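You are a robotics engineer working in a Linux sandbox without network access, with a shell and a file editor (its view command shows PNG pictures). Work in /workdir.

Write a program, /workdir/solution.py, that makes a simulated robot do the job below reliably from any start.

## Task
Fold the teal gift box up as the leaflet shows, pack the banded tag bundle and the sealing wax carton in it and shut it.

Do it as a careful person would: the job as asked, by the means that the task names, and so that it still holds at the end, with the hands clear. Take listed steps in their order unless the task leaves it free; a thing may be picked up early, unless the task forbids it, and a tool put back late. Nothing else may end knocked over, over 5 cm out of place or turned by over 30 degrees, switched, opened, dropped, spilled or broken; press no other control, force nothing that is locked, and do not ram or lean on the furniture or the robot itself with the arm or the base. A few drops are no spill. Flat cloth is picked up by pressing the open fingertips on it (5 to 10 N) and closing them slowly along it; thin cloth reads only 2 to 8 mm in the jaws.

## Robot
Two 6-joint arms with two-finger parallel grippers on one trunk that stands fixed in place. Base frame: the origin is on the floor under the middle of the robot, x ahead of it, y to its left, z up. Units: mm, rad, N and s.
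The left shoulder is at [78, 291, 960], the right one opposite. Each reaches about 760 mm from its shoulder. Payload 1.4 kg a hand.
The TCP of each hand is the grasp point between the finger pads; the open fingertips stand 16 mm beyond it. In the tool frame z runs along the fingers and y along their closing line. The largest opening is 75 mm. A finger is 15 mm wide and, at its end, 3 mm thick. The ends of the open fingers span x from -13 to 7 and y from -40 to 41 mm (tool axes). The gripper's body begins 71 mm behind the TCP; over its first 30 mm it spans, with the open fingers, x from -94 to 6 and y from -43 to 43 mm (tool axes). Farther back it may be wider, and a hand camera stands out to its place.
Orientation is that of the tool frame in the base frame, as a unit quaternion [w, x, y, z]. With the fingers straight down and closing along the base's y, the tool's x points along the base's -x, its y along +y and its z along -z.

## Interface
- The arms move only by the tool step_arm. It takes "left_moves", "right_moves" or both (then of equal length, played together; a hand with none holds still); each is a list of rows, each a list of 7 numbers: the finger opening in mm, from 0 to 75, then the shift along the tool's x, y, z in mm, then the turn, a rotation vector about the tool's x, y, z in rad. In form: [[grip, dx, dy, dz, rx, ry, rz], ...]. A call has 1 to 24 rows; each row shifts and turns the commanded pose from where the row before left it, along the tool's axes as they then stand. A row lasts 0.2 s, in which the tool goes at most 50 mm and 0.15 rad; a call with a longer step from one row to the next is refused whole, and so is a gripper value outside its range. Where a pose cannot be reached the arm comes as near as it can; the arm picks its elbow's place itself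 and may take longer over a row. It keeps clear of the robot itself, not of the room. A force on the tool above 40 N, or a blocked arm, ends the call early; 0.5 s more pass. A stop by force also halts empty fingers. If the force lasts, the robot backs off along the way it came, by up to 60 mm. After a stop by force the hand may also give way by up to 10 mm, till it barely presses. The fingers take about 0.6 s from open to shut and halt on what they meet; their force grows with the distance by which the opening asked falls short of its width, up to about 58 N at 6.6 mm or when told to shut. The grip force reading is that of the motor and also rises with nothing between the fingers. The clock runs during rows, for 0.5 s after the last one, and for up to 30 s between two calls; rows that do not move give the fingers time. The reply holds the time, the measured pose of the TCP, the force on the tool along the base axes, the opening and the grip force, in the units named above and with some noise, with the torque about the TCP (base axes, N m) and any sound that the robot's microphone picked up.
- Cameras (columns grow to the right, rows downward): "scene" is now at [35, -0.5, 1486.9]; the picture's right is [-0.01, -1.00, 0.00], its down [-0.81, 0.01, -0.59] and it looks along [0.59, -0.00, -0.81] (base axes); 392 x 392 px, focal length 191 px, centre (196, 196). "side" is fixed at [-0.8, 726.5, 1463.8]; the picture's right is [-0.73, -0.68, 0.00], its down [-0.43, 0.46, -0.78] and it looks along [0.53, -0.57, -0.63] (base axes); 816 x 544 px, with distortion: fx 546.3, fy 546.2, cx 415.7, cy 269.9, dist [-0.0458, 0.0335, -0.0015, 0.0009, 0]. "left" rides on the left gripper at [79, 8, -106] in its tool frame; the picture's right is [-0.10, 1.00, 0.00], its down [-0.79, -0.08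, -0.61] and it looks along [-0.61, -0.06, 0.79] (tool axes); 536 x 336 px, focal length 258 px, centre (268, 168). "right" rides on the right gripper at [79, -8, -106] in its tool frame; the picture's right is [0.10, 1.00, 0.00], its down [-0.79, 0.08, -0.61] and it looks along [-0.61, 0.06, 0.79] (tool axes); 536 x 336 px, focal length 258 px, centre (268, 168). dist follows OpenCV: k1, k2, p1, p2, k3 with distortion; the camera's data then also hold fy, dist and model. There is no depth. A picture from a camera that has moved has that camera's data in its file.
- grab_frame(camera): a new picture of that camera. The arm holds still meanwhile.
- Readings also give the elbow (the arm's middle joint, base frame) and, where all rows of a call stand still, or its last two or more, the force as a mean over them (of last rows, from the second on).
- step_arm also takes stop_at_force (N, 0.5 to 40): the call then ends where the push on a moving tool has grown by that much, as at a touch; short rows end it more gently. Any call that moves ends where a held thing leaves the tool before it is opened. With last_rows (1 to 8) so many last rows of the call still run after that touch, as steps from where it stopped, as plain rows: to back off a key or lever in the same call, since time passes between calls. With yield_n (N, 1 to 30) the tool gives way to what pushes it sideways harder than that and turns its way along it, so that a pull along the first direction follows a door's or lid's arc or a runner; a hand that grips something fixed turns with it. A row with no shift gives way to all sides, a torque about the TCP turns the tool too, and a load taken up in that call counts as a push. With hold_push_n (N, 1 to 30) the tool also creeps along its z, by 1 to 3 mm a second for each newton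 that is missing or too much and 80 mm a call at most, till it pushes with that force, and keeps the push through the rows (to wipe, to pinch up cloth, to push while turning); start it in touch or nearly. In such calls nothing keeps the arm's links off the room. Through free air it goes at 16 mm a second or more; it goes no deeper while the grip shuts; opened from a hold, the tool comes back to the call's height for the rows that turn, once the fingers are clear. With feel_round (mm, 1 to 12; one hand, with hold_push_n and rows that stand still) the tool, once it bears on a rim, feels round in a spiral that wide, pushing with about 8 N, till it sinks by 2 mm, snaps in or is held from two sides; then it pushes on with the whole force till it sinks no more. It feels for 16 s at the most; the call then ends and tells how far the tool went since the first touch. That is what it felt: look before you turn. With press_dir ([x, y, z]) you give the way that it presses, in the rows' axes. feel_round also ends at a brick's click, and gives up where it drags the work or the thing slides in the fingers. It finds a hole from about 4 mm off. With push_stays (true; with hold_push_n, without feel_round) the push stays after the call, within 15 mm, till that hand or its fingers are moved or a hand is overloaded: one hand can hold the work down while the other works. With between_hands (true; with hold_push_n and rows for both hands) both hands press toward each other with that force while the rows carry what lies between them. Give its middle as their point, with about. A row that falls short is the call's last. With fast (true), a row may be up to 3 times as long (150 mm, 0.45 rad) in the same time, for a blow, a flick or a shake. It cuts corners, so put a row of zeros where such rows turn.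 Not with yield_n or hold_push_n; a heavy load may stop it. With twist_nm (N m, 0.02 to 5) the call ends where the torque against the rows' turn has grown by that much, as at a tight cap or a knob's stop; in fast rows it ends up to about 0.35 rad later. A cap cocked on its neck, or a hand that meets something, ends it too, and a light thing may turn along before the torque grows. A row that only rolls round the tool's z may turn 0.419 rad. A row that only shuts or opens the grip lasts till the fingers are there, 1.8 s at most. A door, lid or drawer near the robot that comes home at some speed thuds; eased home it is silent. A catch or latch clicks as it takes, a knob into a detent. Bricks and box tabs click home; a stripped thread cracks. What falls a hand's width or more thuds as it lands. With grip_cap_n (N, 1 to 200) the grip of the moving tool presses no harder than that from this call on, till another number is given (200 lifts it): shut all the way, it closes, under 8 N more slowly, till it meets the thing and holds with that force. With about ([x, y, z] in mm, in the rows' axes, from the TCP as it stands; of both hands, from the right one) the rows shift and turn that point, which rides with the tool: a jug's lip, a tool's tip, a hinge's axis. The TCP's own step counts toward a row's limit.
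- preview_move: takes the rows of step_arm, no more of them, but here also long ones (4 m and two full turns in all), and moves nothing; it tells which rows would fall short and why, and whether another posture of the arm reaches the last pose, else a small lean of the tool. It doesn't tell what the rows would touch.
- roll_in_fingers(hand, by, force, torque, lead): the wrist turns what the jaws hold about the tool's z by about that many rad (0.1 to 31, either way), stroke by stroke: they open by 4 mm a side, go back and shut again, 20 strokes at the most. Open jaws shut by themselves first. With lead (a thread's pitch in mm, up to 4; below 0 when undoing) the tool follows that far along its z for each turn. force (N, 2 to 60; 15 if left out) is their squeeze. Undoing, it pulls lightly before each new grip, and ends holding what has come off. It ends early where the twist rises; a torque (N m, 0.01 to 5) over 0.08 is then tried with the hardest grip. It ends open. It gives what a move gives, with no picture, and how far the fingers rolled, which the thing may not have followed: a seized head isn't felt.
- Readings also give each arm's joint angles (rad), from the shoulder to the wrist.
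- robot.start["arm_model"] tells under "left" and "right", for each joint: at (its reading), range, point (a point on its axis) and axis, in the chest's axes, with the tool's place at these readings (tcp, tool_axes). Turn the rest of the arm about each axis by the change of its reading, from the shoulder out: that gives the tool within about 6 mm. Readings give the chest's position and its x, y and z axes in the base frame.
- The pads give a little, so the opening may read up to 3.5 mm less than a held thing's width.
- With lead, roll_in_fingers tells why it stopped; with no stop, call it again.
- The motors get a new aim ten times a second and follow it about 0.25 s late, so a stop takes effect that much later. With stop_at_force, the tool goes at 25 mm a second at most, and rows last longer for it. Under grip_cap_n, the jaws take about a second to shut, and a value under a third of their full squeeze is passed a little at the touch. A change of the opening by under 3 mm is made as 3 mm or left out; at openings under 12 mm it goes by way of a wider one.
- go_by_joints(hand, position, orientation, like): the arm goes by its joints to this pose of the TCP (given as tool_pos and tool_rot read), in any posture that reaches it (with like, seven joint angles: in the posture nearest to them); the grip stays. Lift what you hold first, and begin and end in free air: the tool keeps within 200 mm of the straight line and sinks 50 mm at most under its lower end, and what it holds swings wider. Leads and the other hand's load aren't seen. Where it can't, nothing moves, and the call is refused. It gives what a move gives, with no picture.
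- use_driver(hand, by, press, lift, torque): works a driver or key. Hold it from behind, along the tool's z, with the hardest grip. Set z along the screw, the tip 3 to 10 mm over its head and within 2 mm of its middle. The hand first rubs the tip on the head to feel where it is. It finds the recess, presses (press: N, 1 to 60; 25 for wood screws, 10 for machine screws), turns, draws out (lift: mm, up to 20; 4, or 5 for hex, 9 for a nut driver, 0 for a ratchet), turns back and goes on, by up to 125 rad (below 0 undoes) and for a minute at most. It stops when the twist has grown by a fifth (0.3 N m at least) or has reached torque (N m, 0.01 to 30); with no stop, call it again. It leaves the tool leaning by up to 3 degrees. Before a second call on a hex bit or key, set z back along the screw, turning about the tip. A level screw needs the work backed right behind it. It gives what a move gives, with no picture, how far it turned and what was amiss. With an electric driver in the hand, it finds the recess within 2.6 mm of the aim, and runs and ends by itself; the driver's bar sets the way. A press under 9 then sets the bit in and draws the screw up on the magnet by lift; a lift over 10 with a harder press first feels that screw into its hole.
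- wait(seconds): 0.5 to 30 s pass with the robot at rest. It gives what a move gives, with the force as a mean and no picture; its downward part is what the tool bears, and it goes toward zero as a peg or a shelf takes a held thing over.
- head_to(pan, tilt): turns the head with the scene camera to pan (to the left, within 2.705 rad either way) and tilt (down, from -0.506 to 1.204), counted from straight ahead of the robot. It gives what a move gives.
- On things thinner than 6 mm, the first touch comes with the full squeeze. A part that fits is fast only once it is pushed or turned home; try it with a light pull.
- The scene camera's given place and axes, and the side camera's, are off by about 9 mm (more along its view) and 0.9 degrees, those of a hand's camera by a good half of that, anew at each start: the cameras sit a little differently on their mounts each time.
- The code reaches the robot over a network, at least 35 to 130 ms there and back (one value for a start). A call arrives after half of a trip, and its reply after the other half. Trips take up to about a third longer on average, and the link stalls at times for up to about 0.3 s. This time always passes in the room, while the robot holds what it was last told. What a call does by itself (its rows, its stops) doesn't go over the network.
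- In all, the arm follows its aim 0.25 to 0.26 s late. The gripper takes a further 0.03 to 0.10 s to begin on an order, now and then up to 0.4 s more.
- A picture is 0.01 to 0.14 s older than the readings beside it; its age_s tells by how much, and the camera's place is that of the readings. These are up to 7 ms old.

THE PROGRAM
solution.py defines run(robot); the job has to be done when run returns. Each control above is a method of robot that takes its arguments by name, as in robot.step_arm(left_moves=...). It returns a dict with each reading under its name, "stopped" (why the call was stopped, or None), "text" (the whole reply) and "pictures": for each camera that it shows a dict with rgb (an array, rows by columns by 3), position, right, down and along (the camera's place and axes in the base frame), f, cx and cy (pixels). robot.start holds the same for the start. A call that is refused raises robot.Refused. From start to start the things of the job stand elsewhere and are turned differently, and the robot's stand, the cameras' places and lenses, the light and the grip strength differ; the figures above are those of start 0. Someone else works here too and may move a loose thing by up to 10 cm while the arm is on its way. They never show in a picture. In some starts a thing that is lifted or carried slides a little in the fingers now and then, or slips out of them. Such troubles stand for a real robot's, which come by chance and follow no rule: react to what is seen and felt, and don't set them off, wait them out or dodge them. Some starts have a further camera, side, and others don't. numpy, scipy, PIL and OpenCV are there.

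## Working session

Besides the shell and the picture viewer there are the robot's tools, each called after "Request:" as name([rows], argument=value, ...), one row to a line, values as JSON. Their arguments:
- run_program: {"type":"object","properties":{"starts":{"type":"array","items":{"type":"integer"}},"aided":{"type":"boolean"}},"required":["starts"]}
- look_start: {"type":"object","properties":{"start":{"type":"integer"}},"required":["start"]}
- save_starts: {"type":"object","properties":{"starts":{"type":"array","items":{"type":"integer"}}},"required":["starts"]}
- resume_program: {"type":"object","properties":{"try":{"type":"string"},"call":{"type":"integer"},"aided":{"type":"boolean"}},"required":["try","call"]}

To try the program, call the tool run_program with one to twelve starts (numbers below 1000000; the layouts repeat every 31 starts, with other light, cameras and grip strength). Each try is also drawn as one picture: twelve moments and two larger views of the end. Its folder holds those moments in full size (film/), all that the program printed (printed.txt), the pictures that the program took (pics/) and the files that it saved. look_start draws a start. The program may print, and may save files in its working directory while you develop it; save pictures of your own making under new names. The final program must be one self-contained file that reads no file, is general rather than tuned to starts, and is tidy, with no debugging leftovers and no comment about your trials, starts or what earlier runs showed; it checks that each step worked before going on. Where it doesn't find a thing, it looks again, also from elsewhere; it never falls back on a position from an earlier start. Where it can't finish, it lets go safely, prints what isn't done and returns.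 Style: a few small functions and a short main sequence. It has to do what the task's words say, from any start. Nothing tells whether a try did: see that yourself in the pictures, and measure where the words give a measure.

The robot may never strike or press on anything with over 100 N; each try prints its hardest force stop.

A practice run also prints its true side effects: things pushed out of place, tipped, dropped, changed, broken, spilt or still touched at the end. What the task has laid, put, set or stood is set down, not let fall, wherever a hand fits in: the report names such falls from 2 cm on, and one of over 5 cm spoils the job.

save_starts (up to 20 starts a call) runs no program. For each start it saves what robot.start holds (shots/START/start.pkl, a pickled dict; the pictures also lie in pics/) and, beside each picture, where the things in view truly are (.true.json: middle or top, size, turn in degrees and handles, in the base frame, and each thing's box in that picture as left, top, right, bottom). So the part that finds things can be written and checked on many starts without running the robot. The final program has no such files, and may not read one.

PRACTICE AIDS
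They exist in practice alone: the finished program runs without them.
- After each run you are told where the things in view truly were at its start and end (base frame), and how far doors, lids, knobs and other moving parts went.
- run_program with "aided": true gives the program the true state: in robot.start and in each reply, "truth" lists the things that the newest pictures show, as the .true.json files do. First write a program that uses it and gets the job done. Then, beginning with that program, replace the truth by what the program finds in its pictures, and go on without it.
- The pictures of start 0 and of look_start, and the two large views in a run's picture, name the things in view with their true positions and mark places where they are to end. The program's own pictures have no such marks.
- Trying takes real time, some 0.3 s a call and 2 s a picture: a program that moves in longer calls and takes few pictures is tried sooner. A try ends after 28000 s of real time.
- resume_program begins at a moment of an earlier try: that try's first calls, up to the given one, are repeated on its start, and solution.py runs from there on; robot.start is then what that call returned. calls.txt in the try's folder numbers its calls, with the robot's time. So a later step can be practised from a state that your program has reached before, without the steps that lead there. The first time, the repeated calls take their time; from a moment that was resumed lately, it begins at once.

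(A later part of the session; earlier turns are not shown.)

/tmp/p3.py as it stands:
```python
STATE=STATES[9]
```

```bash
cd /workdir; cat dev/devrig.py dev/p2.py dev/p3.py dev/b.sh; cat dev/topseq.py | head -50; ls runs | tail -15; ls runs/061_start7
```

```text
import os, pickle, time, traceback
def fmt(v,n=0): return '['+' '.join(f'{x:.{n}f}' for x in v)+']'
SHORT={'left side':'near','right side':'far','front wall':'front','wall top':'top','inner wall':'inner','back wall':'back','lid':'lid','lid flap':'flap',
 'left front ear':'near front ear','right front ear':'far front ear','left back ear':'near back ear','right back ear':'far back ear','left lid wing':'near wing','right lid wing':'far wing'}
ABB={n:(''.join(w[0] for w in n.split()) if ' ' in n else n) for n in CREASES}
START=int(os.getcwd().split('start')[-1].split('_')[0]) if 'start' in os.getcwd() else -1
LINES=[]
def log(*a): LINES.append(' '.join(map(str,a))); open('log.txt','a').write(LINES[-1]+'\n')
def draw(belief,c,k=1):
    im=cv2.resize(c['rgb'][...,::-1],None,fx=k,fy=k,interpolation=cv2.INTER_CUBIC); T=inv(belief.camera(c))@belief.box()
    for n,F in panel_frames(belief.angles()).items():
        Q=apply(T@F,raised(PANELS[n][3]))
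        for a,b in zip(Q,np.roll(Q,1,0)):
            if min(a[2],b[2])>10: cv2.line(im,*[tuple(int(v) for v in np.clip(((project(c,x)+.5)*k-.5)*16,-1e6,1e6)) for x in(a,b)],(0,0,255),1,cv2.LINE_AA,4)
    return im
class Spy:
    def __init__(s,robot): s.r=robot; s.n=0; s.truth={}; s.start=robot.start; s.Refused=robot.Refused; s.log=[]; s.fresh=set(); s.t=0; s.note(robot.start); s.shown={}
    def note(s,r):
        s.fresh=set()
        for t in r.get('truth') or []: n=t['name'].replace('teal gift box ',''); s.truth[SHORT.get(n,n)]=t; s.fresh.add(SHORT.get(n,n))
        s.t=r.get('time',s.t)
    def __getattr__(s,name):
        def call(**kw):
            if s.t>LIMIT: raise TimeoutError
            r=getattr(s.r,name)(**kw); s.n+=1; s.note(r)
            s.log.append((s.n,name,kw,{k:v for k,v in r.items() if k not in('pictures','text','truth')},s.angles()))
            for k,v in r.items():
                if (k in('stopped','heard') or k.startswith(('left hand','right hand'))) and v: log(f'   !{s.n} {k[:22]}: {str(v)[:80]}')
            return r
        return call
    def angles(s): return {n:t['now'] for n,t in s.truth.items() if 'now' in t}
    def place(s): t=s.truth['teal gift box']; return vec(*t['centre'][:2],t['yaw'])
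    def changes(s):
        new={n:a for n,a in s.angles().items() if abs(a-s.shown.get(n,0))>1.5}; s.shown.update(new); out=[f'{ABB[n]}={a:.0f}' for n,a in new.items()]
        for n,t in s.truth.items():
            if 'centre' in t and 'now' not in t and 'yaw' in t and n not in CREASES:
                p=vec(*t['centre'],t['yaw'])
                if n not in s.shown: s.shown[n]=p
                elif (abs(p-s.shown[n])>(3,3,30 if 'box' in n else 3,1.5)).any(): s.shown[n]=p; out.append(n.split()[-1]+fmt(p[[0,1,3]] if 'box' in n else p))
        return ' '.join(out)
def say(g,*a): log(g.robot.n,f'{g.robot.t:.0f}s',*a,g.robot.changes())
def wrap(owner,name):
    def deco(f):
        old=owner[name] if isinstance(owner,dict) else getattr(owner,name); new=lambda *a,**k: f(old,*a,**k)
        owner.__setitem__(name,new) if isinstance(owner,dict) else setattr(owner,name,new)
    return deco
def mark(g,name=''):
    d=dict(rig={k:v for k,v in vars(g).items() if k not in('robot','arms','belief','table')},n=g.robot.n,truth=g.robot.truth,arms={h:vars(a) for h,a in g.arms.items()},belief=vars(g.belief),table=g.table and vars(g.table))
    pickle.dump(d,open(f'state{g.robot.n}.pkl','wb')); say(g,'MARK',name)
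def revive(robot,state):
    d=pickle.load(open(state,'rb')); g=Rig.__new__(Rig); g.__dict__.update(d['rig']); g.robot=robot; robot.n=d['n']; robot.truth={**d['truth'],**robot.truth}
    g.arms={h:Arm(h) for h in HANDS}; g.belief=Belief(d['belief']['mounts']); g.belief.__dict__.update(d['belief']); g.table=Table.__new__(Table); g.table.__dict__.update(d['table'])
    for h in HANDS: g.arms[h].__dict__.update(d['arms'][h])
    return g
FITS=[]; SNAP=True; LIMIT=900
def snap(g,name):
    cam='side' if 'side' in g.robot.start['pictures'] else 'scene'
    p=g.robot.grab_frame(camera=cam)['pictures'][cam]
    if 'rgb' not in p or 'position' not in p: return
    c=apply(inv(camera_pose(p)),apply(g.belief.box(),(0,20,30))); x,y=project(p,c); k=p['f']/c[2]; s=420/(460*k)
    cv2.imwrite(f'd{g.robot.n:03d}_{name}.jpg',cv2.warpAffine(p['rgb'][...,::-1],np.array([[s,0,210-s*x],[0,s,170-s*y]]),(420,320),flags=cv2.INTER_CUBIC))
@wrap(Fit,'solve')
def _(old,s):
    r=old(s); FITS.append(s.agreement(r[0])); return r
@wrap(Fit,'surprises')
def _(old,s,z,*a):
    r=old(s,z,*a)
    if r: log('   SURPRISE',{ABB[k]:v for k,v in r.items()})
    return r
@wrap(Rig,'look')
def _(old,g,camera,picture=None):
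    picture=picture or g.picture(camera); b=g.belief
    pickle.dump(dict(picture={k:v for k,v in picture.items() if k not in('teal','blue')},belief=vars(b),truth=g.robot.truth,fresh=g.robot.fresh),open(f'look{g.robot.n:03d}.pkl','wb'))
    tip=lambda: apply(inv(b.box())@g.tool(camera),FINGERTIPS) if camera in HANDS else b.place.copy()
    before=tip(); ok=old(g,camera,picture); t=g.robot.angles(); a=b.angles()
    wrong=' '.join(f'{ABB[n]}:{a[n]:.0f}/{t[n]:.0f}' for n in t if abs(a[n]-t[n])>4 and n in g.robot.fresh)
    e=b.place-g.robot.place() if 'teal gift box' in g.robot.fresh else np.zeros(3)
    say(g,f'look {camera[0]} {FITS[-1][0]:.0f}/{FITS[-1][1]}{"" if ok else " BAD"} d{fmt(tip()-before)}',('E'+fmt(e))*int((abs(e)>(5,5,2)).any()),wrong and 'W '+wrong,'|')
    cv2.imwrite(f'fit{g.robot.n:03d}.jpg',draw(b,picture)); return ok
@wrap(Move,'do')
def _(old,m,*stages,**kw):
    r=old(m,*stages,**kw); g=m.rig; h=m.hand
    if SNAP and stages[-1] not in('above','free','grip','land','level','last','near','out',0,2,4) and m.build.__qualname__[:5] not in('press','pinch','fold_'): snap(g,h[0]+'_'+str(stages[-1]))
    if stages[-1] not in('above','free') or len(stages)>1:
        held=m.holder and hasattr(m.holder,'landed') and kw.get('brace')
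        say(g,' ',h[0],'+'.join(map(str,stages)),f'e{fmt(g.off_aim(h,m.aims[stages[-1]][-1]))} g{g.arms[h].width:.0f}/{g.reply[h+"_gripper_force"]:.0f}',
            f'o{g.outer_share(h,m.aims["level"][0]):.2f}' if stages[-1] in('land','level') and 'level' in m.aims else f'F{norm(m.aims["last"][-1].push):.1f}' if stages[-1]=='last' else '',
            'h'+fmt(g.off_aim(m.holder.hand,m.holder.aims['hold'][-1])-m.holder.landed) if held else '')
    return r
@wrap(Move,'settle_on')
def _(old,m,n):
    old(m,n); log('  >',m.build.__qualname__.split('.')[0],m.hand[0],*[f'{k[:2]}{v}' for k,v in m.option.items()],f's{m.scores(m.rig.belief.place[None])[0,n]:.2f} c{m.costs[n]:.2f} pair{getattr(m,"score",0):.2f}')
@wrap(globals(),'shift_box')
def _(old,g,mover,goal):
    say(g,'SHIFT',fmt(g.belief.place),'->',fmt(goal)); old(g,mover,goal)
@wrap(Item,'locate')
def _(old,s,g,picture,middle,reach,*a):
    r=old(s,g,picture,middle,reach,*a)
    if reach[2]<90:
        t=g.robot.truth.get(s.name); say(g,'locate',s.name.split()[-1],picture['name'][0],f'{r[0]:.2f}',fmt(r[1]),t and 'true'+fmt([*t['centre'],t['yaw']]))
        pickle.dump(dict(picture={k:v for k,v in picture.items() if k not in('teal','blue')},belief=vars(g.belief),truth=g.robot.truth,args=(s.name,middle,reach,*a)),open(f'item{g.robot.n:03d}.pkl','wb'))
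    return r
@wrap(Rig,'play')
def _(old,g,path,**kw):
    for h in path[0]:
        m=min(joint_room(p[h][0]) for p in path)
        if m<-.005: log('   UNREACHABLE',h,round(m,2),fmt(min((p[h][0] for p in path),key=joint_room),2))
    return old(g,path,**kw)
for _n in ('survey','fold','hoist_front','fold_ears','raise_front','set_upright','roll_over','lock_front','pack','lift_lid','lower_lid','shut'):
    @wrap(globals(),_n)
    def _(old,g,*a,_n=_n,**k):
        log('==',_n,*[x for x in a if isinstance(x,str)]); r=old(g,*a,**k); mark(g,_n); return r
STATE=None; STATES={}
def plan(): return [survey,fold_sides,fold_front,fold_lid,pack_box,shut_box]
def run(robot):
    global STATE
    STATE=STATE or (robot.start['time']>1 and STATES[START]); t=time.time(); robot=Spy(robot); g=revive(robot,STATE) if STATE else Rig(robot)
    try:
        for step in plan():
            try: step(g)
            except Trouble as e: say(g,'TROUBLE',e); print('TROUBLE',e); withdraw(g); break
        else: withdraw(g)
    except Exception: log(traceback.format_exc()); print(LINES[-1][-300:])
    finally: pickle.dump(robot.log,open('log.pkl','wb')); print('real',round(time.time()-t),'sim',round(robot.t))
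LIMIT=1100
def plan(): return [survey,fold_sides,fold_front,fold_lid,pack_box,shut_box]
LIMIT=1000
STATES={9:'/workdir/runs/053_start9/state418.pkl'}
def plan(): return [shut]
#!/bin/bash
cd /workdir; cat src/[a-y]_*.py dev/devrig.py "$@" > solution.py; python3 -m py_compile solution.py && echo built
import sys,re,glob,pickle
for d in sorted(glob.glob(f'runs/{sys.argv[1]}_start*'),key=lambda d:int(d.split('start')[1])):
    L=open(d+'/log.txt').read().split('\n'); ang={r[0]:r[4] for r in pickle.load(open(d+'/log.pkl','rb'))}; on=False; out=[]; last=''
    for l in L:
        if l.startswith('VARIANT'): out.append(l[8:]+' |')
        if l.startswith('=='): on=l.startswith(('== fold inner','== fold top','== hoist')); out+=['/']*on
        if on and l.startswith('   !'): out.append('!')
        m=re.match(r'(\d+) \d+s\s+(\S+) (\S+)',l)
        if not(on and m): continue
        a=ang[max(x for x in ang if x<=int(m.group(1)))]; s=f"{a.get('top',0)+.01:.0f},{a.get('inner',0):.0f}"; w=re.search(r' g(\d+)/(\d+)',l)
        if m.group(3)=='fold+free': last='L'
        elif m.group(3)=='fold+more+free': last='O'
        elif m.group(3)=='grip' and m.group(2)=='l' and int(w.group(1))<60: out.append(f'[{s} g{w.group(1)}/{w.group(2)}]')
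        elif m.group(3)=='swing': out.append(f"[f{a['front']:.0f} {s}]"); last=f'H'
        elif m.group(2)=='look' and last: out.append(last+s+(f" f{a['front']:.0f}" if last=='H' else '')); last=''
    print(d.split('start')[1]+':',*out)
060_start6
060_start7
060_start8
061_start1
061_start10
061_start11
061_start12
061_start17
061_start21
061_start23
061_start27
061_start30
061_start6
061_start7
061_start8
calls.txt
d171_r_squeeze.jpg
d181_r_squeeze.jpg
d195_l_squeeze.jpg
d220_r_squeeze.jpg
d244_l_squeeze.jpg
d282_r_down.jpg
d285_r_swing.jpg
d298_r_swing.jpg
d300_r_stay.jpg
d309_r_swing.jpg
d311_r_stay.jpg
d320_r_swing.jpg
d322_r_stay.jpg
d331_r_swing.jpg
d333_r_stay.jpg
d369_r_1.jpg
d372_r_3.jpg
d375_r_5.jpg
d405_r_1.jpg
d408_r_3.jpg
d411_r_5.jpg
d505_r_down.jpg
d508_r_lift.jpg
d512_r_down.jpg
d522_r_down.jpg
d525_r_lift.jpg
d529_r_down.jpg
d551_l_down.jpg
film
film.png
fit002.jpg
fit005.jpg
fit008.jpg
fit012.jpg
fit017.jpg
fit020.jpg
fit023.jpg
fit027.jpg
fit030.jpg
fit033.jpg
fit037.jpg
fit041.jpg
fit045.jpg
fit050.jpg
fit054.jpg
fit058.jpg
fit062.jpg
fit066.jpg
fit071.jpg
fit076.jpg
fit080.jpg
fit084.jpg
fit088.jpg
fit092.jpg
fit096.jpg
fit100.jpg
fit104.jpg
fit108.jpg
fit114.jpg
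fit118.jpg
fit123.jpg
fit127.jpg
fit131.jpg
fit135.jpg
fit139.jpg
fit143.jpg
fit147.jpg
fit151.jpg
fit155.jpg
fit161.jpg
fit164.jpg
fit168.jpg
fit174.jpg
fit177.jpg
fit179.jpg
fit184.jpg
fit189.jpg
fit192.jpg
fit198.jpg
fit203.jpg
fit209.jpg
fit214.jpg
fit217.jpg
fit223.jpg
fit228.jpg
fit234.jpg
fit238.jpg
fit241.jpg
fit247.jpg
fit252.jpg
fit257.jpg
fit262.jpg
fit266.jpg
fit272.jpg
fit277.jpg
fit280.jpg
fit288.jpg
fit293.jpg
fit296.jpg
fit303.jpg
fit305.jpg
fit307.jpg
fit314.jpg
fit316.jpg
fit318.jpg
fit325.jpg
fit327.jpg
fit329.jpg
fit336.jpg
fit341.jpg
fit347.jpg
fit351.jpg
fit360.jpg
fit365.jpg
fit379.jpg
fit380.jpg
fit385.jpg
fit391.jpg
fit396.jpg
fit401.jpg
fit414.jpg
fit417.jpg
fit422.jpg
fit426.jpg
fit430.jpg
fit434.jpg
fit439.jpg
fit443.jpg
fit448.jpg
fit453.jpg
fit458.jpg
fit462.jpg
fit466.jpg
fit470.jpg
fit473.jpg
fit479.jpg
fit483.jpg
fit487.jpg
fit491.jpg
fit495.jpg
fit510.jpg
fit514.jpg
fit527.jpg
fit531.jpg
fit535.jpg
fit539.jpg
fit544.jpg
fit549.jpg
item503.pkl
item515.pkl
item520.pkl
item532.pkl
log.pkl
log.txt
look002.pkl
look005.pkl
look008.pkl
look012.pkl
look017.pkl
look020.pkl
look023.pkl
look027.pkl
look030.pkl
look033.pkl
look037.pkl
look041.pkl
look045.pkl
look050.pkl
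look054.pkl
look058.pkl
look062.pkl
look066.pkl
look071.pkl
look076.pkl
look080.pkl
look084.pkl
look088.pkl
look092.pkl
look096.pkl
look100.pkl
look104.pkl
look108.pkl
look114.pkl
look118.pkl
look123.pkl
look127.pkl
look131.pkl
look135.pkl
look139.pkl
look143.pkl
look147.pkl
look151.pkl
look155.pkl
look161.pkl
look164.pkl
look168.pkl
look174.pkl
look177.pkl
look179.pkl
look184.pkl
look189.pkl
look192.pkl
look198.pkl
look203.pkl
look209.pkl
look214.pkl
look217.pkl
look223.pkl
look228.pkl
look234.pkl
look238.pkl
look241.pkl
look247.pkl
look252.pkl
look257.pkl
look262.pkl
look266.pkl
look272.pkl
look277.pkl
look280.pkl
look288.pkl
look293.pkl
look296.pkl
look303.pkl
look305.pkl
look307.pkl
look314.pkl
look316.pkl
look318.pkl
look325.pkl
look327.pkl
look329.pkl
look336.pkl
look341.pkl
look347.pkl
look351.pkl
look360.pkl
look365.pkl
look379.pkl
look380.pkl
look385.pkl
look391.pkl
look396.pkl
look401.pkl
look414.pkl
look417.pkl
look422.pkl
look426.pkl
look430.pkl
look434.pkl
look439.pkl
look443.pkl
look448.pkl
look453.pkl
look458.pkl
look462.pkl
look466.pkl
look470.pkl
look473.pkl
look479.pkl
look483.pkl
look487.pkl
look491.pkl
look495.pkl
look510.pkl
look514.pkl
look527.pkl
look531.pkl
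look535.pkl
look539.pkl
look544.pkl
look549.pkl
pics
printed.txt
solution.py
state108.pkl
state143.pkl
state151.pkl
state247.pkl
state262.pkl
state288.pkl
state30.pkl
state303.pkl
state314.pkl
state325.pkl
state336.pkl
state355.pkl
state380.pkl
state414.pkl
state430.pkl
state470.pkl
state495.pkl
state532.pkl
state539.pkl
state62.pkl
```

```bash
cd /workdir; awk '/== hoist_front/{f=1} f' runs/061_start7/log.txt | grep -v MARK | cut -c1-150 | head -150
```

```text
== hoist_front
  > pinch_move l si-1 al0 pi0 fl0 ti0 s0.14 c0.00 pair0.00
262 544s SHIFT [406 191 -26] -> [346 191 -8] 
266 560s look l 99/111 d[2 -1 0] E[-15 5 1]  | 
267 562s   l above+down e[-3 2 3] g40/0   
268 565s   l grip e[-3 2 1] g2/35   near=85 box[417 192 -25]
269 566s   l hold e[-3 3 1] g2/36   
272 570s look l 107/117 d[3 -1 -1] E[-15 3 0]  | near=81 box[362 188 -8]
  > hoist_move r al0 pi0 fl0 le18 s0.09 c0.04 pair0.07
  > press_move l sp2 ro40 le20 to-35 s0.12 c0.02 pair0.00
277 578s look r 108/121 d[-0 -3 -0] E[-15 5 1]  | 
279 584s   l above+down+hold e[-10 2 -4] g0/45   
280 584s look r 109/121 d[1 -1 -0] E[-15 4 0]  | 
282 585s   r above+down e[1 -2 0] g40/0   
283 589s   r grip e[1 1 -1] g2/26   top=44
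285 592s   r swing e[-3 2 -2] g2/25  h[-3 -0 0] front=40 top=29 inner=14
   SURPRISE {'front': np.float64(21.569427523109827), 'top': np.float64(55.16902660061593), 'inner': np.float64(55.85759897126951)}
288 596s look r 69/94 d[3 -1 -0] E[-14 4 1] W top:55/37 inner:56/27 | front=18 top=37 inner=27
== raise_front
  > raise_move r al-12 pi0 fl0 s0.11 c0.01 pair0.11
  > press_move l sp2 ro80 le20 to-35 s0.12 c0.02 pair0.00
293 607s look r 115/133 d[0 2 -0] E[-14 4 1] W top:56/37 inner:57/27 | 
295 612s   l above+down+hold e[-9 3 -4] g0/45   box[358 190 -9]
296 612s look r 90/109 d[1 -0 -0] E[-13 4 1] W top:56/37 inner:57/27 | 
298 618s   r above+near+swing e[-1 -6 -3] g75/0  h[-2 -2 2] back=5 front=38
300 620s   r stay e[-1 -8 -6] g75/1  h[-2 -2 2] 
301 622s   r out e[-1 -1 0] g75/0   back=0 front=19 box[354 191 -9]
   SURPRISE {'front': np.float64(17.973508420072918), 'top': np.float64(34.23554948560408), 'inner': np.float64(33.73473036867858)}
303 624s look r 145/152 d[3 -3 -0] E[-11 6 0] W near:75/81 inner:34/27 | 
== raise_front
  > raise_move r al-12 pi0 fl0 s0.11 c0.01 pair0.11
  > press_move l sp2 ro80 le20 to-35 s0.12 c0.02 pair0.00
305 629s look r 143/152 d[2 -2 -0] E[-13 8 0] W near:75/81 inner:34/27 | 
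306 632s   l above+down+hold e[-10 4 -4] g0/45   
307 632s look r 134/145 d[1 -0 -0] E[-14 7 0] W near:75/81 inner:34/27 | 
309 638s   r above+near+swing e[-1 -3 -2] g75/0  h[-2 -1 2] back=7 front=34
311 640s   r stay e[-1 -4 -4] g75/0  h[-2 -1 3] front=33
312 642s   r out e[0 -1 -0] g75/0   back=0 front=19 box[349 193 -10]
   SURPRISE {'front': np.float64(16.67706883659036), 'top': np.float64(40.575932693835995), 'inner': np.float64(30.651279224879904)}
314 644s look r 148/159 d[5 1 -0] E[-11 6 1] W near:75/81 | 
== raise_front
  > raise_move r al0 pi10 fl0 s0.11 c0.02 pair0.11
  > press_move l sp2 ro80 le20 to0 s0.12 c0.02 pair0.00
316 649s look r 162/172 d[1 0 0] E[-12 6 1] W inner:33/28 | 
317 653s   l above+down+hold e[-13 5 -4] g0/45   
318 653s look r 132/141 d[1 -0 0] E[-11 5 1] W inner:33/28 | 
320 658s   r above+near+swing e[-2 -12 -8] g75/0  h[-3 -2 -0] front=51
322 661s   r stay e[-2 -18 -12] g75/0  h[-3 -1 -0] near=79 front=55 box[345 197 -10]
323 663s   r out e[-1 -2 1] g75/0   front=27
325 664s look r 139/165 d[4 -2 0] E[-11 5 0] W top:25/39 inner:47/28 | 
== raise_front
  > raise_move r al0 pi10 fl0 s0.11 c0.02 pair0.10
  > press_move l sp2 ro80 le20 to0 s0.12 c0.02 pair0.00
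327 667s look r 142/161 d[1 -0 0] E[-13 5 1] W top:25/39 inner:48/28 | 
328 670s   l above+down+hold e[-12 3 -4] g0/45   
329 670s look r 112/128 d[2 0 0] E[-14 6 1] W top:25/39 inner:48/28 | 
331 676s   r above+near+swing e[0 3 8] g75/0  h[-4 -0 -0] near=77 nfe=101 front=90 far=75 inner=31 ffe=104
333 679s   r stay e[1 6 7] g75/0  h[-4 -0 -0] 
334 680s   r out e[-1 -0 -1] g75/0   nfe=78 front=41 ffe=78
336 682s look r 124/136 d[-1 -2 -0] E[-12 4 1] W top:47/38 inner:25/30 | 
  > pinch_move l si-1 al35 pi0 fl0 ti0 s0.09 c0.01 pair0.00
337 692s SHIFT [330 204 -9] -> [390 84 -27] 
341 695s look l 109/115 d[5 1 -0] E[-16 3 1] W top:44/38 | 
342 696s   l above+down e[1 2 -3] g40/0   
343 700s   l grip e[2 1 -3] g2/31   near=83 box[340 201 -10]
344 700s   l hold e[2 1 -3] g2/30   
347 705s look l 109/118 d[1 -2 -0] E[-13 3 0] W top:44/38 | near=81 box[404 85 -27]
== set_upright
  > pinch_move l si1 al40 pi0 fl1 ti0 s0.12 c0.00 pair0.12
351 710s look l 125/135 d[-1 2 0] E[-13 2 -0] W top:43/38 | 
352 712s   l above+down e[2 0 1] g40/0   
353 714s   l grip e[-2 1 -4] g2/50   far=89 ffe=86
354 716s   l hold e[-4 1 -10] g2/31   
== roll_over
  > roll_move r al0 pi0 fl0 s0.13 c0.00 pair0.06
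  > pinch_move l si-1 al40 pi30 fl1 ti0 s0.07 c0.06 pair0.00
360 726s look r 127/140 d[2 -1 0] E[-12 4 1] W top:50/38 inner:19/30 | 
362 732s   l above+down e[-1 1 -1] g40/0   
363 733s   l grip e[0 1 0] g2/33   near=90 nfe=86
364 735s   l hold e[-1 2 -3] g2/32   
365 735s look r 130/142 d[-5 -0 -0] E[-15 4 1] W near:81/90 nfe:80/86 top:51/38 inner:16/30 | 
366 737s   r above+near e[1 -1 -0] g75/0   front=57 top=52 far=80 inner=36 ffe=81
367 739s   r 0 e[10 7 14] g75/0  h[2 -2 0] nfe=90 front=90 top=43 inner=34 ffe=104 box[414 88 -23]
369 741s   r 1 e[6 11 10] g57/0  h[2 -0 -0] front=85 inner=40 ffe=92
370 743s   r 2 e[8 25 16] g48/2  h[2 -0 -0] front=81 inner=53 ffe=88
372 745s   r 3 e[8 34 11] g40/2  h[2 -1 -0] front=86 top=73 far=88 inner=56 ffe=89
373 747s   r 4 e[7 41 20] g18/28  h[2 -1 -1] front=89 top=85 inner=80
375 750s   r 5 e[4 35 19] g9/59  h[5 -1 -1] front=90 top=70 inner=110 box[412 82 -26]
   !376 stopped: stopped in row 2 (right hand): the force on the tool passed its limit at 40 N (t
379 755s look r 25/70 BAD d[0 0 0] E[-39 24 -1] W near:90/81 nfe:90/80 front:90/50 top:86/49 far:90/82 inner:94/60 ffe:90/81 | near=81 nfe=80 front=50
   SURPRISE {'front': np.float64(51.15733083830788), 'top': np.float64(52.884726674060126), 'inner': np.float64(54.83591352823411)}
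380 755s look r 89/141 d[-35 6 -1] E[-12 6 1] W near:87/81 nfe:90/80 top:53/49 ffe:90/81 | 
  > pinch_move l si-1 al0 pi0 fl1 ti0 s0.14 c0.00 pair0.00
382 771s SHIFT [419 70 -24] -> [389 110 -24] 
385 774s look l 87/96 d[1 2 -0] E[-14 5 1] W top:53/49 inner:56/60 | 
386 775s   l above+down e[2 1 1] g40/0   
387 778s   l grip e[1 1 -2] g2/30   near=85 nfe=83
388 779s   l hold e[1 1 -2] g2/30   
391 783s look l 88/96 d[-2 1 -0] E[-13 5 1] W top:53/49 inner:55/60 | near=81 nfe=80 box[406 102 -25]
== roll_over
  > roll_move r al0 pi0 fl1 s0.12 c0.00 pair-0.01
  > pinch_move l si1 al40 pi-30 fl0 ti0 s0.06 c0.06 pair0.00
396 795s look r 89/96 d[2 -1 -1] E[-14 6 1] W inner:55/60 | 
398 800s   l above+down e[-1 -1 2] g40/0   
399 801s   l grip e[-6 -1 -4] g2/55   far=89 ffe=87 box[401 103 -25]
400 803s   l hold e[-7 -0 -10] g2/31   
401 803s look r 89/94 d[3 1 -0] E[-12 5 0] W far:83/89 inner:54/60 ffe:78/87 | 
402 805s   r above+near e[-3 -0 2] g75/0   
403 807s   r 0 e[-3 2 10] g75/0  h[-2 -3 0] nfe=95 front=91 top=41 inner=54 ffe=92 box[400 109 -27]
405 809s   r 1 e[-5 4 3] g57/0  h[-2 -0 0] nfe=86 front=75 top=45 ffe=89
406 811s   r 2 e[-5 17 8] g50/1  h[-2 -0 0] top=41 inner=63
408 813s   r 3 e[-5 24 8] g40/1  h[-2 -2 0] near=85 nfe=89 front=87 top=56 inner=70
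409 816s   r 4 e[-2 28 16] g16/29  h[-7 -1 0] near=88 front=89 top=67 inner=102 box[395 108 -24]
   !410 heard: click, click
411 819s   r 5 e[-6 21 12] g10/59  h[-10 1 -0] top=80
414 822s look r 72/85 d[7 -1 -0] E[-12 4 1] W top:86/78 inner:94/102 | top=78
== fold flap
  > fold_move l al0 pi0 fl0 le0 s0.13 c0.00 pair0.13
417 826s look l 80/91 d[1 -3 -0] E[-12 6 1] W top:86/78 inner:94/102 | 
418 830s   l above+land e[-3 2 -7] g75/0 o0.37  
419 832s   l grip e[-2 1 -8] g66/9   
421 837s   l fold+free e[0 0 1] g74/0   flap=28 box[392 103 -24]
422 837s look l 78/89 d[3 5 0] E[-13 7 1] W top:86/78 inner:94/102 | 
  > fold_move l al0 pi0 fl0 le0 s0.14 c0.00 pair0.14
423 841s   l above+land e[0 -0 -7] g74/0 o-0.11  
424 843s   l grip e[0 -1 -7] g67/11   
425 848s   l fold+free e[-0 0 1] g75/0   flap=48
426 848s look l 83/95 d[1 0 0] E[-13 7 1] W top:86/78 inner:94/102 | 
  > fold_move l al0 pi0 fl0 le0 s0.14 c0.00 pair0.14
427 851s   l above+land e[1 1 -5] g75/0   
429 860s   l fold+more+free e[0 2 -1] g74/0   flap=58 box[390 99 -24]
430 860s look l 81/92 d[-1 4 -0] E[-12 6 1] W top:86/78 inner:94/102 | 
== fold far wing
  > fold_move l al0 pi0 fl0 le0 s0.12 c0.00 pair0.12
434 864s look l 75/80 d[-2 1 -1] E[-11 5 1] W top:86/78 inner:94/102 | 
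435 868s   l above+land e[-0 -3 -7] g74/0 o0.90  
436 870s   l grip e[0 -3 -7] g62/14   
438 876s   l fold+free e[0 -1 -0] g75/0   fw=5
439 876s look l 91/100 d[3 2 1] E[-13 5 -0] W top:86/78 inner:94/102 | 
  > fold_move l al0 pi0 fl0 le0 s0.13 c0.00 pair0.13
443 879s look l 84/89 d[-2 -2 -0] E[-11 5 0] W top:86/78 inner:94/102 | 
444 883s   l above+land e[3 -3 -6] g75/0 o0.86  
445 884s   l grip e[3 -3 -7] g58/10   
447 891s   l fold+free e[4 2 4] g75/0   fw=23 box[377 98 -22]
448 891s look l 80/85 d[19 3 0] E[-13 4 1] W top:86/78 inner:94/102 | 
  > fold_move l al0 pi0 fl0 le0 s0.13 c0.00 pair0.13
449 895s   l above+land e[4 -2 -6] g75/0 o-0.08  
450 896s   l grip e[1 -1 -7] g61/9   
452 902s   l fold+free e[4 1 2] g75/0   fw=33 box[365 97 -20]
453 902s look l 78/84 d[19 1 0] E[-14 4 1] W top:86/78 inner:94/102 | 
```

```bash
cd /workdir; for s in 12 6 17; do echo "#### $s"; awk '/== hoist_front/{f=1} /== fold flap/{f=0} f' runs/061_start$s/log.txt | grep -E "^==|^   !|  r (swing|stay|out|[0-5]|above\+near) |press|harder|TROUBLE|roll_move|SHIFT" | grep -v "> press_move" | cut -c1-120 | head -75; done
```

```text
#### 12
== hoist_front
241 505s SHIFT [407 172 -28] -> [347 212 8] 
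264 558s   r swing e[0 4 -3] g2/24  h[-1 -2 1] front=43 top=23 inner=16
== raise_front
279 585s   r stay e[3 2 2] g75/2  h[-1 -1 0] 
280 587s   r out e[3 1 0] g75/0   nfe=76 front=43 ffe=86
283 598s SHIFT [352 214 7] -> [382 174 7] 
== set_upright
== roll_over
  > roll_move r al0 pi-40 fl0 s0.03 c0.09 pair0.01
312 643s   r above+near e[2 -0 4] g75/0   front=46 top=40 inner=37
313 645s   r 0 e[2 5 17] g75/2  h[-0 -2 -0] near=78 nfe=101 front=91 top=37 ffe=111
315 647s   r 1 e[2 7 11] g57/0  h[-0 -1 -0] nfe=88 front=82 top=40 inner=44 ffe=89
316 650s   r 2 e[2 20 15] g48/1  h[-0 -1 -0] near=80 top=39 inner=59
318 652s   r 3 e[1 29 13] g41/1  h[-0 -2 0] near=86 nfe=93 front=90 top=61
319 654s   r 4 e[3 34 22] g17/29  h[-1 -2 -0] near=88 nfe=90 top=79 inner=89
321 657s   r 5 e[2 28 22] g9/56  h[-2 -1 -0] top=71 inner=109 box[378 165 6]
== roll_over
  > roll_move r al-12 pi-20 fl0 s0.00 c0.05 pair-0.04
334 685s   r above+near e[1 1 3] g75/0   
335 688s   r 0 e[9 6 18] g75/0  h[2 -2 1] nfe=90 front=90 top=39 inner=57 ffe=95 box[381 171 9]
337 690s   r 1 e[1 4 7] g57/1  h[2 -1 0] nfe=88 front=72 top=42 ffe=86
338 692s   r 2 e[0 17 10] g49/2  h[2 -1 0] top=39 inner=70 far=83
340 694s   r 3 e[-1 24 8] g40/0  h[1 -2 0] front=85 top=54 inner=75 far=87 ffe=89
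341 697s   r 4 e[-0 31 16] g16/27  h[3 -2 -0] front=89 top=67 inner=103
343 700s   r 5 e[-4 23 11] g10/56  h[4 -2 -0] nfe=90 top=76 inner=105 far=89 box[383 165 7]
   !351 heard: click, click
351 718s   l above+press+free e[-0 1 -4] g36/0   top=81 inner=98
#### 6
== hoist_front
253 509s SHIFT [404 204 -28] -> [344 244 -10] 
276 559s   r swing e[-1 -1 -3] g3/28  h[-2 -0 0] front=37 top=28 inner=18
== hoist_front
288 579s   r swing e[1 2 -3] g3/28  h[-1 -2 0] front=43 top=24 inner=15
== raise_front
303 604s   r stay e[2 -20 -17] g75/0  h[-2 1 -0] front=48 box[350 247 -12]
304 606s   r out e[2 0 -2] g75/0   front=24
== raise_front
314 622s   r stay e[4 1 4] g75/1  h[-1 -1 -1] 
315 623s   r out e[2 -0 -1] g75/0   front=41 nfe=76 ffe=83
318 635s SHIFT [343 250 -11] -> [373 130 -29] 
== set_upright
== roll_over
  > roll_move r al-12 pi20 fl1 s0.06 c0.05 pair-0.01
343 676s   r above+near e[-0 1 -3] g75/0   front=38 top=36 inner=34
344 678s   r 0 e[8 5 7] g75/0  h[2 -1 0] near=92 front=90 nfe=90 ffe=95 box[390 130 -26]
346 680s   r 1 e[8 9 4] g57/0  h[3 -0 -0] near=90 front=86 inner=44 ffe=89
347 682s   r 2 e[5 21 8] g49/2  h[3 -0 -0] front=84 top=40 inner=55
349 684s   r 3 e[5 30 12] g40/2  h[2 -1 0] front=90 far=84 top=51 inner=62 ffe=94
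350 686s   r 4 e[6 39 22] g16/32  h[3 -0 -0] front=89 far=89 top=73 inner=92 ffe=90
352 689s   r 5 e[5 37 21] g13/54  h[4 1 -0] front=91 nfe=92 inner=96 ffe=92
== roll_over
  > roll_move r al0 pi10 fl1 s0.09 c0.02 pair-0.04
369 729s   r above+near e[3 1 0] g75/0   
370 731s   r 0 e[0 2 6] g75/0  h[-0 -4 0] front=91 top=34 inner=45 box[383 120 -35]
372 733s   r 1 e[-1 6 4] g57/0  h[-0 -1 -0] front=88 nfe=102
373 735s   r 2 e[0 21 13] g48/4  h[-0 -2 -0] front=85 nfe=98 top=31 inner=58
375 737s   r 3 e[-0 27 26] g41/0  h[0 -2 -0] near=81 front=91 nfe=108 top=36
376 740s   r 4 e[0 40 54] g24/27  h[-0 -2 -0] near=83 nfe=106 top=21 inner=80
378 742s   r 5 e[-0 40 57] g18/54  h[-1 -0 -1] near=85 nfe=100 top=4 inner=106
379 747s   r out e[2 -1 2] g75/0   near=77 front=45 nfe=76 top=17 inner=56
382 760s SHIFT [378 121 -33] -> [408 161 21] 
== roll_over
  > roll_move r al12 pi-20 fl0 s0.06 c0.05 pair-0.07
402 792s   r above+near e[-1 0 -3] g75/0   front=63 top=22 inner=62
403 795s   r 0 e[2 3 6] g75/0  h[2 -3 1] near=92 front=90 far=78 nfe=90 top=19 inner=59 ffe=93 box[419 158 21]
405 796s   r 1 e[1 8 0] g57/0  h[1 -1 0] front=87 top=22 inner=65 ffe=89
406 798s   r 2 e[-2 21 3] g49/2  h[1 -1 0] top=20 inner=78
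408 801s   r 3 e[-3 29 9] g41/1  h[2 -2 0] front=90 far=82 top=23 inner=89 ffe=92
409 803s   r 4 e[-2 37 28] g24/24  h[2 -1 0] far=84 top=26 inner=108 ffe=89
411 806s   r 5 e[-2 30 26] g9/54  h[1 -0 0] far=88 top=57 inner=122
== roll_over
  > roll_move r al0 pi-40 fl0 s0.02 c0.09 pair0.00
424 837s   r above+near e[-0 -0 -1] g75/0   near=75 front=59 nfe=79
425 839s   r 0 e[-2 3 7] g75/1  h[-0 -1 0] near=73 front=90 far=92 nfe=103 top=14 inner=61 ffe=90 box[411 159 19]
427 841s   r 1 e[-2 10 5] g57/1  h[0 1 -0] far=90
428 843s   r 2 e[2 26 14] g48/2  h[-0 2 -0] near=75 inner=66
430 845s   r 3 e[14 32 32] g42/3  h[1 0 0] nfe=106 top=16 inner=68 ffe=112
431 848s   r out e[1 -1 -1] g75/0   near=77 front=40 nfe=76 inner=62 ffe=86
== roll_over
  > roll_move r al12 pi-20 fl0 s0.06 c0.05 pair-0.07
443 872s   r above+near e[-0 2 1] g75/0   
444 874s   r 0 e[4 5 11] g75/0  h[2 -3 1] near=92 front=90 nfe=90 ffe=92 box[415 166 21]
446 876s   r 1 e[3 8 7] g57/0  h[3 -1 0] front=82 top=21 inner=68 ffe=88
447 878s   r 2 e[1 23 11] g50/4  h[2 -1 0] front=79 top=18 inner=82
   !448 stopped: stopped in row 6 (right hand): the held thing left the tool; the commanded pose 
449 880s   r 3 e[-0 30 5] g40/1  h[6 -3 3] front=88 far=85 top=38 inner=94 ffe=89
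450 883s   r 4 e[-2 37 19] g17/23  h[2 -1 0] near=90 front=89 far=86 top=46 inner=115
452 886s   r 5 e[-3 35 16] g9/54  h[1 1 -1] top=61 inner=119
459 900s SHIFT [422 155 20] -> [332 155 -16] 
== roll_over
  > roll_move r al0 pi0 fl1 s0.10 c0.00 pair-0.02
479 944s   r above+near e[-1 4 0] g75/0   
480 946s   r 0 e[-4 3 4] g75/0  h[-2 -4 0] near=74 front=91 nfe=104 top=15 inner=62 ffe=94 box[339 163 -19]
482 948s   r 1 e[-5 8 3] g57/0  h[-2 -2 -0] ffe=90
483 950s   r 2 e[-6 26 12] g49/4  h[-2 -2 -0] front=89 nfe=100 top=12 inner=71
485 952s   r 3 e[-4 29 29] g41/0  h[-2 -3 0] near=78 front=92 nfe=106 top=21 inner=66 ffe=118
486 955s   r 4 e[-4 40 57] g19/29  h[-1 -2 -0] near=79 nfe=104 top=5 inner=88
487 958s   r out e[1 3 1] g75/0   near=77 front=41 nfe=76 top=14 inner=65 ffe=86
== roll_over
  > roll_move r al0 pi0 fl0 s0.05 c0.00 pair0.01
499 982s   r above+near e[1 -1 -2] g75/0   front=60 top=22 inner=68
500 984s   r 0 e[10 3 8] g75/2  h[2 -2 0] near=92 front=90 nfe=90 top=20 ffe=93 box[358 165 -14]
502 986s   r 1 e[7 6 4] g57/1  h[2 -0 0] front=81 top=23 inner=70 ffe=87
#### 17
== hoist_front
244 499s   r swing e[0 2 -2] g2/28  h[-0 -2 0] front=39 top=24 inner=19
== raise_front
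259 525s   r stay e[-1 6 8] g75/1  h[-0 -1 -0] 
260 527s   r out e[3 -3 0] g75/0   nfe=78 front=44 ffe=78
263 537s SHIFT [417 158 -4] -> [447 118 14] 
== set_upright
== roll_over
  > roll_move r al0 pi-30 fl0 s0.05 c0.06 pair0.03
288 578s   r above+near e[1 -2 0] g75/0   near=79 nfe=81 front=58 top=38 inner=46 ffe=87
289 581s   r 0 e[-3 3 8] g75/1  h[-2 -4 -0] near=77 nfe=101 front=90 top=33 inner=43 far=91 ffe=90
291 582s   r 1 e[-4 8 3] g57/0  h[-1 -1 -0] nfe=98 inner=50 far=89
292 584s   r 2 e[-3 20 7] g50/2  h[-2 -1 -0] near=80 nfe=88 front=82 inner=66
   !293 stopped: stopped in row 6 (right hand): the held thing left the tool; the commanded pose 
294 587s   r 3 e[-2 27 4] g41/2  h[2 -4 3] near=85 front=87 top=55 inner=75
295 590s   r 4 e[-2 33 16] g15/28  h[-1 -1 -0] near=87 nfe=90 front=89 top=58 inner=110
297 592s   r 5 e[-2 26 14] g9/48  h[-6 2 -0] top=72 inner=108 box[434 103 15]
== roll_over
  > roll_move r al-12 pi-20 fl0 s0.06 c0.05 pair0.01
313 629s   r above+near e[-1 -2 -4] g75/0   top=34
314 631s   r 0 e[5 5 9] g75/0  h[2 -3 1] near=92 nfe=90 front=90 top=32 inner=59 far=80 ffe=99 box[446 104 20]
316 633s   r 1 e[1 6 2] g57/0  h[1 -2 0] front=75 top=37 inner=62 ffe=86
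317 635s   r 2 e[1 21 6] g50/2  h[1 -1 -0] top=33 inner=73 far=82
319 638s   r 3 e[-3 28 -2] g41/0  h[2 -3 0] front=83 top=45 inner=90 far=89 ffe=89
320 641s   r 4 e[-2 34 4] g15/30  h[2 -2 -0] front=90 top=57 inner=114
322 643s   r 5 e[-3 28 -2] g9/44  h[4 -2 -1] near=90 top=70 inner=110 box[449 101 18]
== roll_over
  > roll_move r al0 pi-30 fl0 s0.05 c0.06 pair0.05
338 679s   r above+near e[-1 -2 -1] g75/0   
339 682s   r 0 e[-2 2 7] g75/2  h[-2 -3 0] nfe=97 front=90 top=33 inner=60 far=91 ffe=90 box[452 95 16]
341 684s   r 1 e[-3 5 -2] g57/0  h[-1 -1 0] nfe=87 front=78 top=36 inner=64 far=90
342 686s   r 2 e[-3 17 -1] g49/1  h[-1 -0 -0] near=83 front=80 top=34 inner=75
344 688s   r 3 e[-5 24 -3] g41/1  h[-1 -1 0] near=87 nfe=89 front=85 top=47 inner=84
345 690s   r 4 e[-4 28 5] g15/30  h[-3 -1 -0] front=90 top=58 inner=112
347 692s   r 5 e[-4 22 1] g9/48  h[-6 1 -0] top=70 inner=110 box[449 90 19]
354 707s SHIFT [447 94 20] -> [417 134 20] 
== roll_over
  > roll_move r al-12 pi-20 fl0 s0.06 c0.05 pair0.02
374 746s   r above+near e[3 -3 1] g75/0   top=25
375 748s   r 0 e[6 3 14] g75/0  h[2 -4 1] nfe=90 front=90 far=80 ffe=93 box[423 127 19]
377 750s   r 1 e[2 3 8] g56/1  h[2 -2 1] front=76 top=30 ffe=86
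   !378 stopped: stopped in row 6 (right hand): the held thing left the tool; the commanded pose 
378 753s   r 2 e[4 18 12] g49/0  h[6 -5 3] inner=78 far=83 box[425 129 21]
380 755s   r 3 e[-1 25 4] g40/1  h[2 -3 1] front=85 top=44 inner=92 far=88 ffe=89
381 758s   r 4 e[-1 31 10] g15/30  h[2 -2 1] front=90 top=54 inner=118
383 760s   r 5 e[-3 25 4] g9/43  h[2 -0 -1] top=64 inner=115 box[427 126 19]
   !385 stopped: stopped in row 8 (right hand): the held thing left the tool; the commanded pose 
   !386 stopped: stopped in row 1 (right hand): the held thing left the tool; the commanded pose 
393 783s   l above+press+free e[1 0 -5] g36/0   top=31 inner=66 box[422 92 15]
397 794s   l above+press+harder+free e[0 2 -4] g36/0   
400 803s   l above+press+harder+free e[2 1 -1] g36/0   nfe=73 front=34 far=80 ffe=72 box[421 85 14]
== raise_front
412 827s   r stay e[-2 9 8] g75/1  h[-1 -3 0] 
413 828s   r out e[-3 -1 -2] g75/0   nfe=78 front=52 ffe=78
416 839s SHIFT [423 98 15] -> [423 138 15] 
== set_upright
== roll_over
  > roll_move r al0 pi-30 fl0 s0.06 c0.06 pair0.02
441 880s   r above+near e[-3 0 -0] g75/0   front=52 top=28 inner=63
442 883s   r 0 e[-6 4 10] g75/1  h[-1 -3 0] near=79 nfe=99 front=90 top=26 far=92 ffe=90 box[414 128 11]
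444 885s   r 1 e[-6 9 1] g57/1  h[-1 0 -0] nfe=89 front=80 top=30 inner=67 far=89
445 887s   r 2 e[-6 21 5] g49/1  h[-1 -0 -0] near=81 inner=76
447 889s   r 3 e[-8 30 1] g41/0  h[-1 -1 -0] near=85 front=86 top=40 inner=88
448 892s   r 4 e[-6 37 13] g16/28  h[-2 -1 -0] front=89 top=51 inner=114
450 894s   r 5 e[-6 29 12] g9/54  h[-5 2 -0] near=88 top=62 inner=118 box[411 123 14]
== roll_over
  > roll_move r al-12 pi-20 fl0 s0.06 c0.05 pair0.01
463 918s   r above+near e[-1 3 2] g75/0   
464 921s   r 0 e[9 6 16] g75/1  h[2 -3 1] near=92 nfe=90 front=90 top=28 inner=66 far=80 ffe=94 box[415 132 17]
466 923s   r 1 e[0 7 6] g57/0  h[2 -1 0] front=74 top=31 inner=68 ffe=86
   !467 stopped: stopped in row 6 (right hand): the held thing left the tool; the commanded pose 
467 925s   r 2 e[2 22 12] g49/0  h[6 -3 2] front=73 top=29 inner=78 far=82
469 928s   r 3 e[-1 29 5] g41/1  h[2 -2 1] near=89 front=86 top=42 inner=91 far=86 ffe=89
470 930s   r 4 e[-2 34 12] g15/35  h[2 -2 0] front=90 top=52 inner=119
472 933s   r 5 e[-4 27 7] g9/54  h[3 -1 -1] top=61 far=88 box[418 126 15]
```

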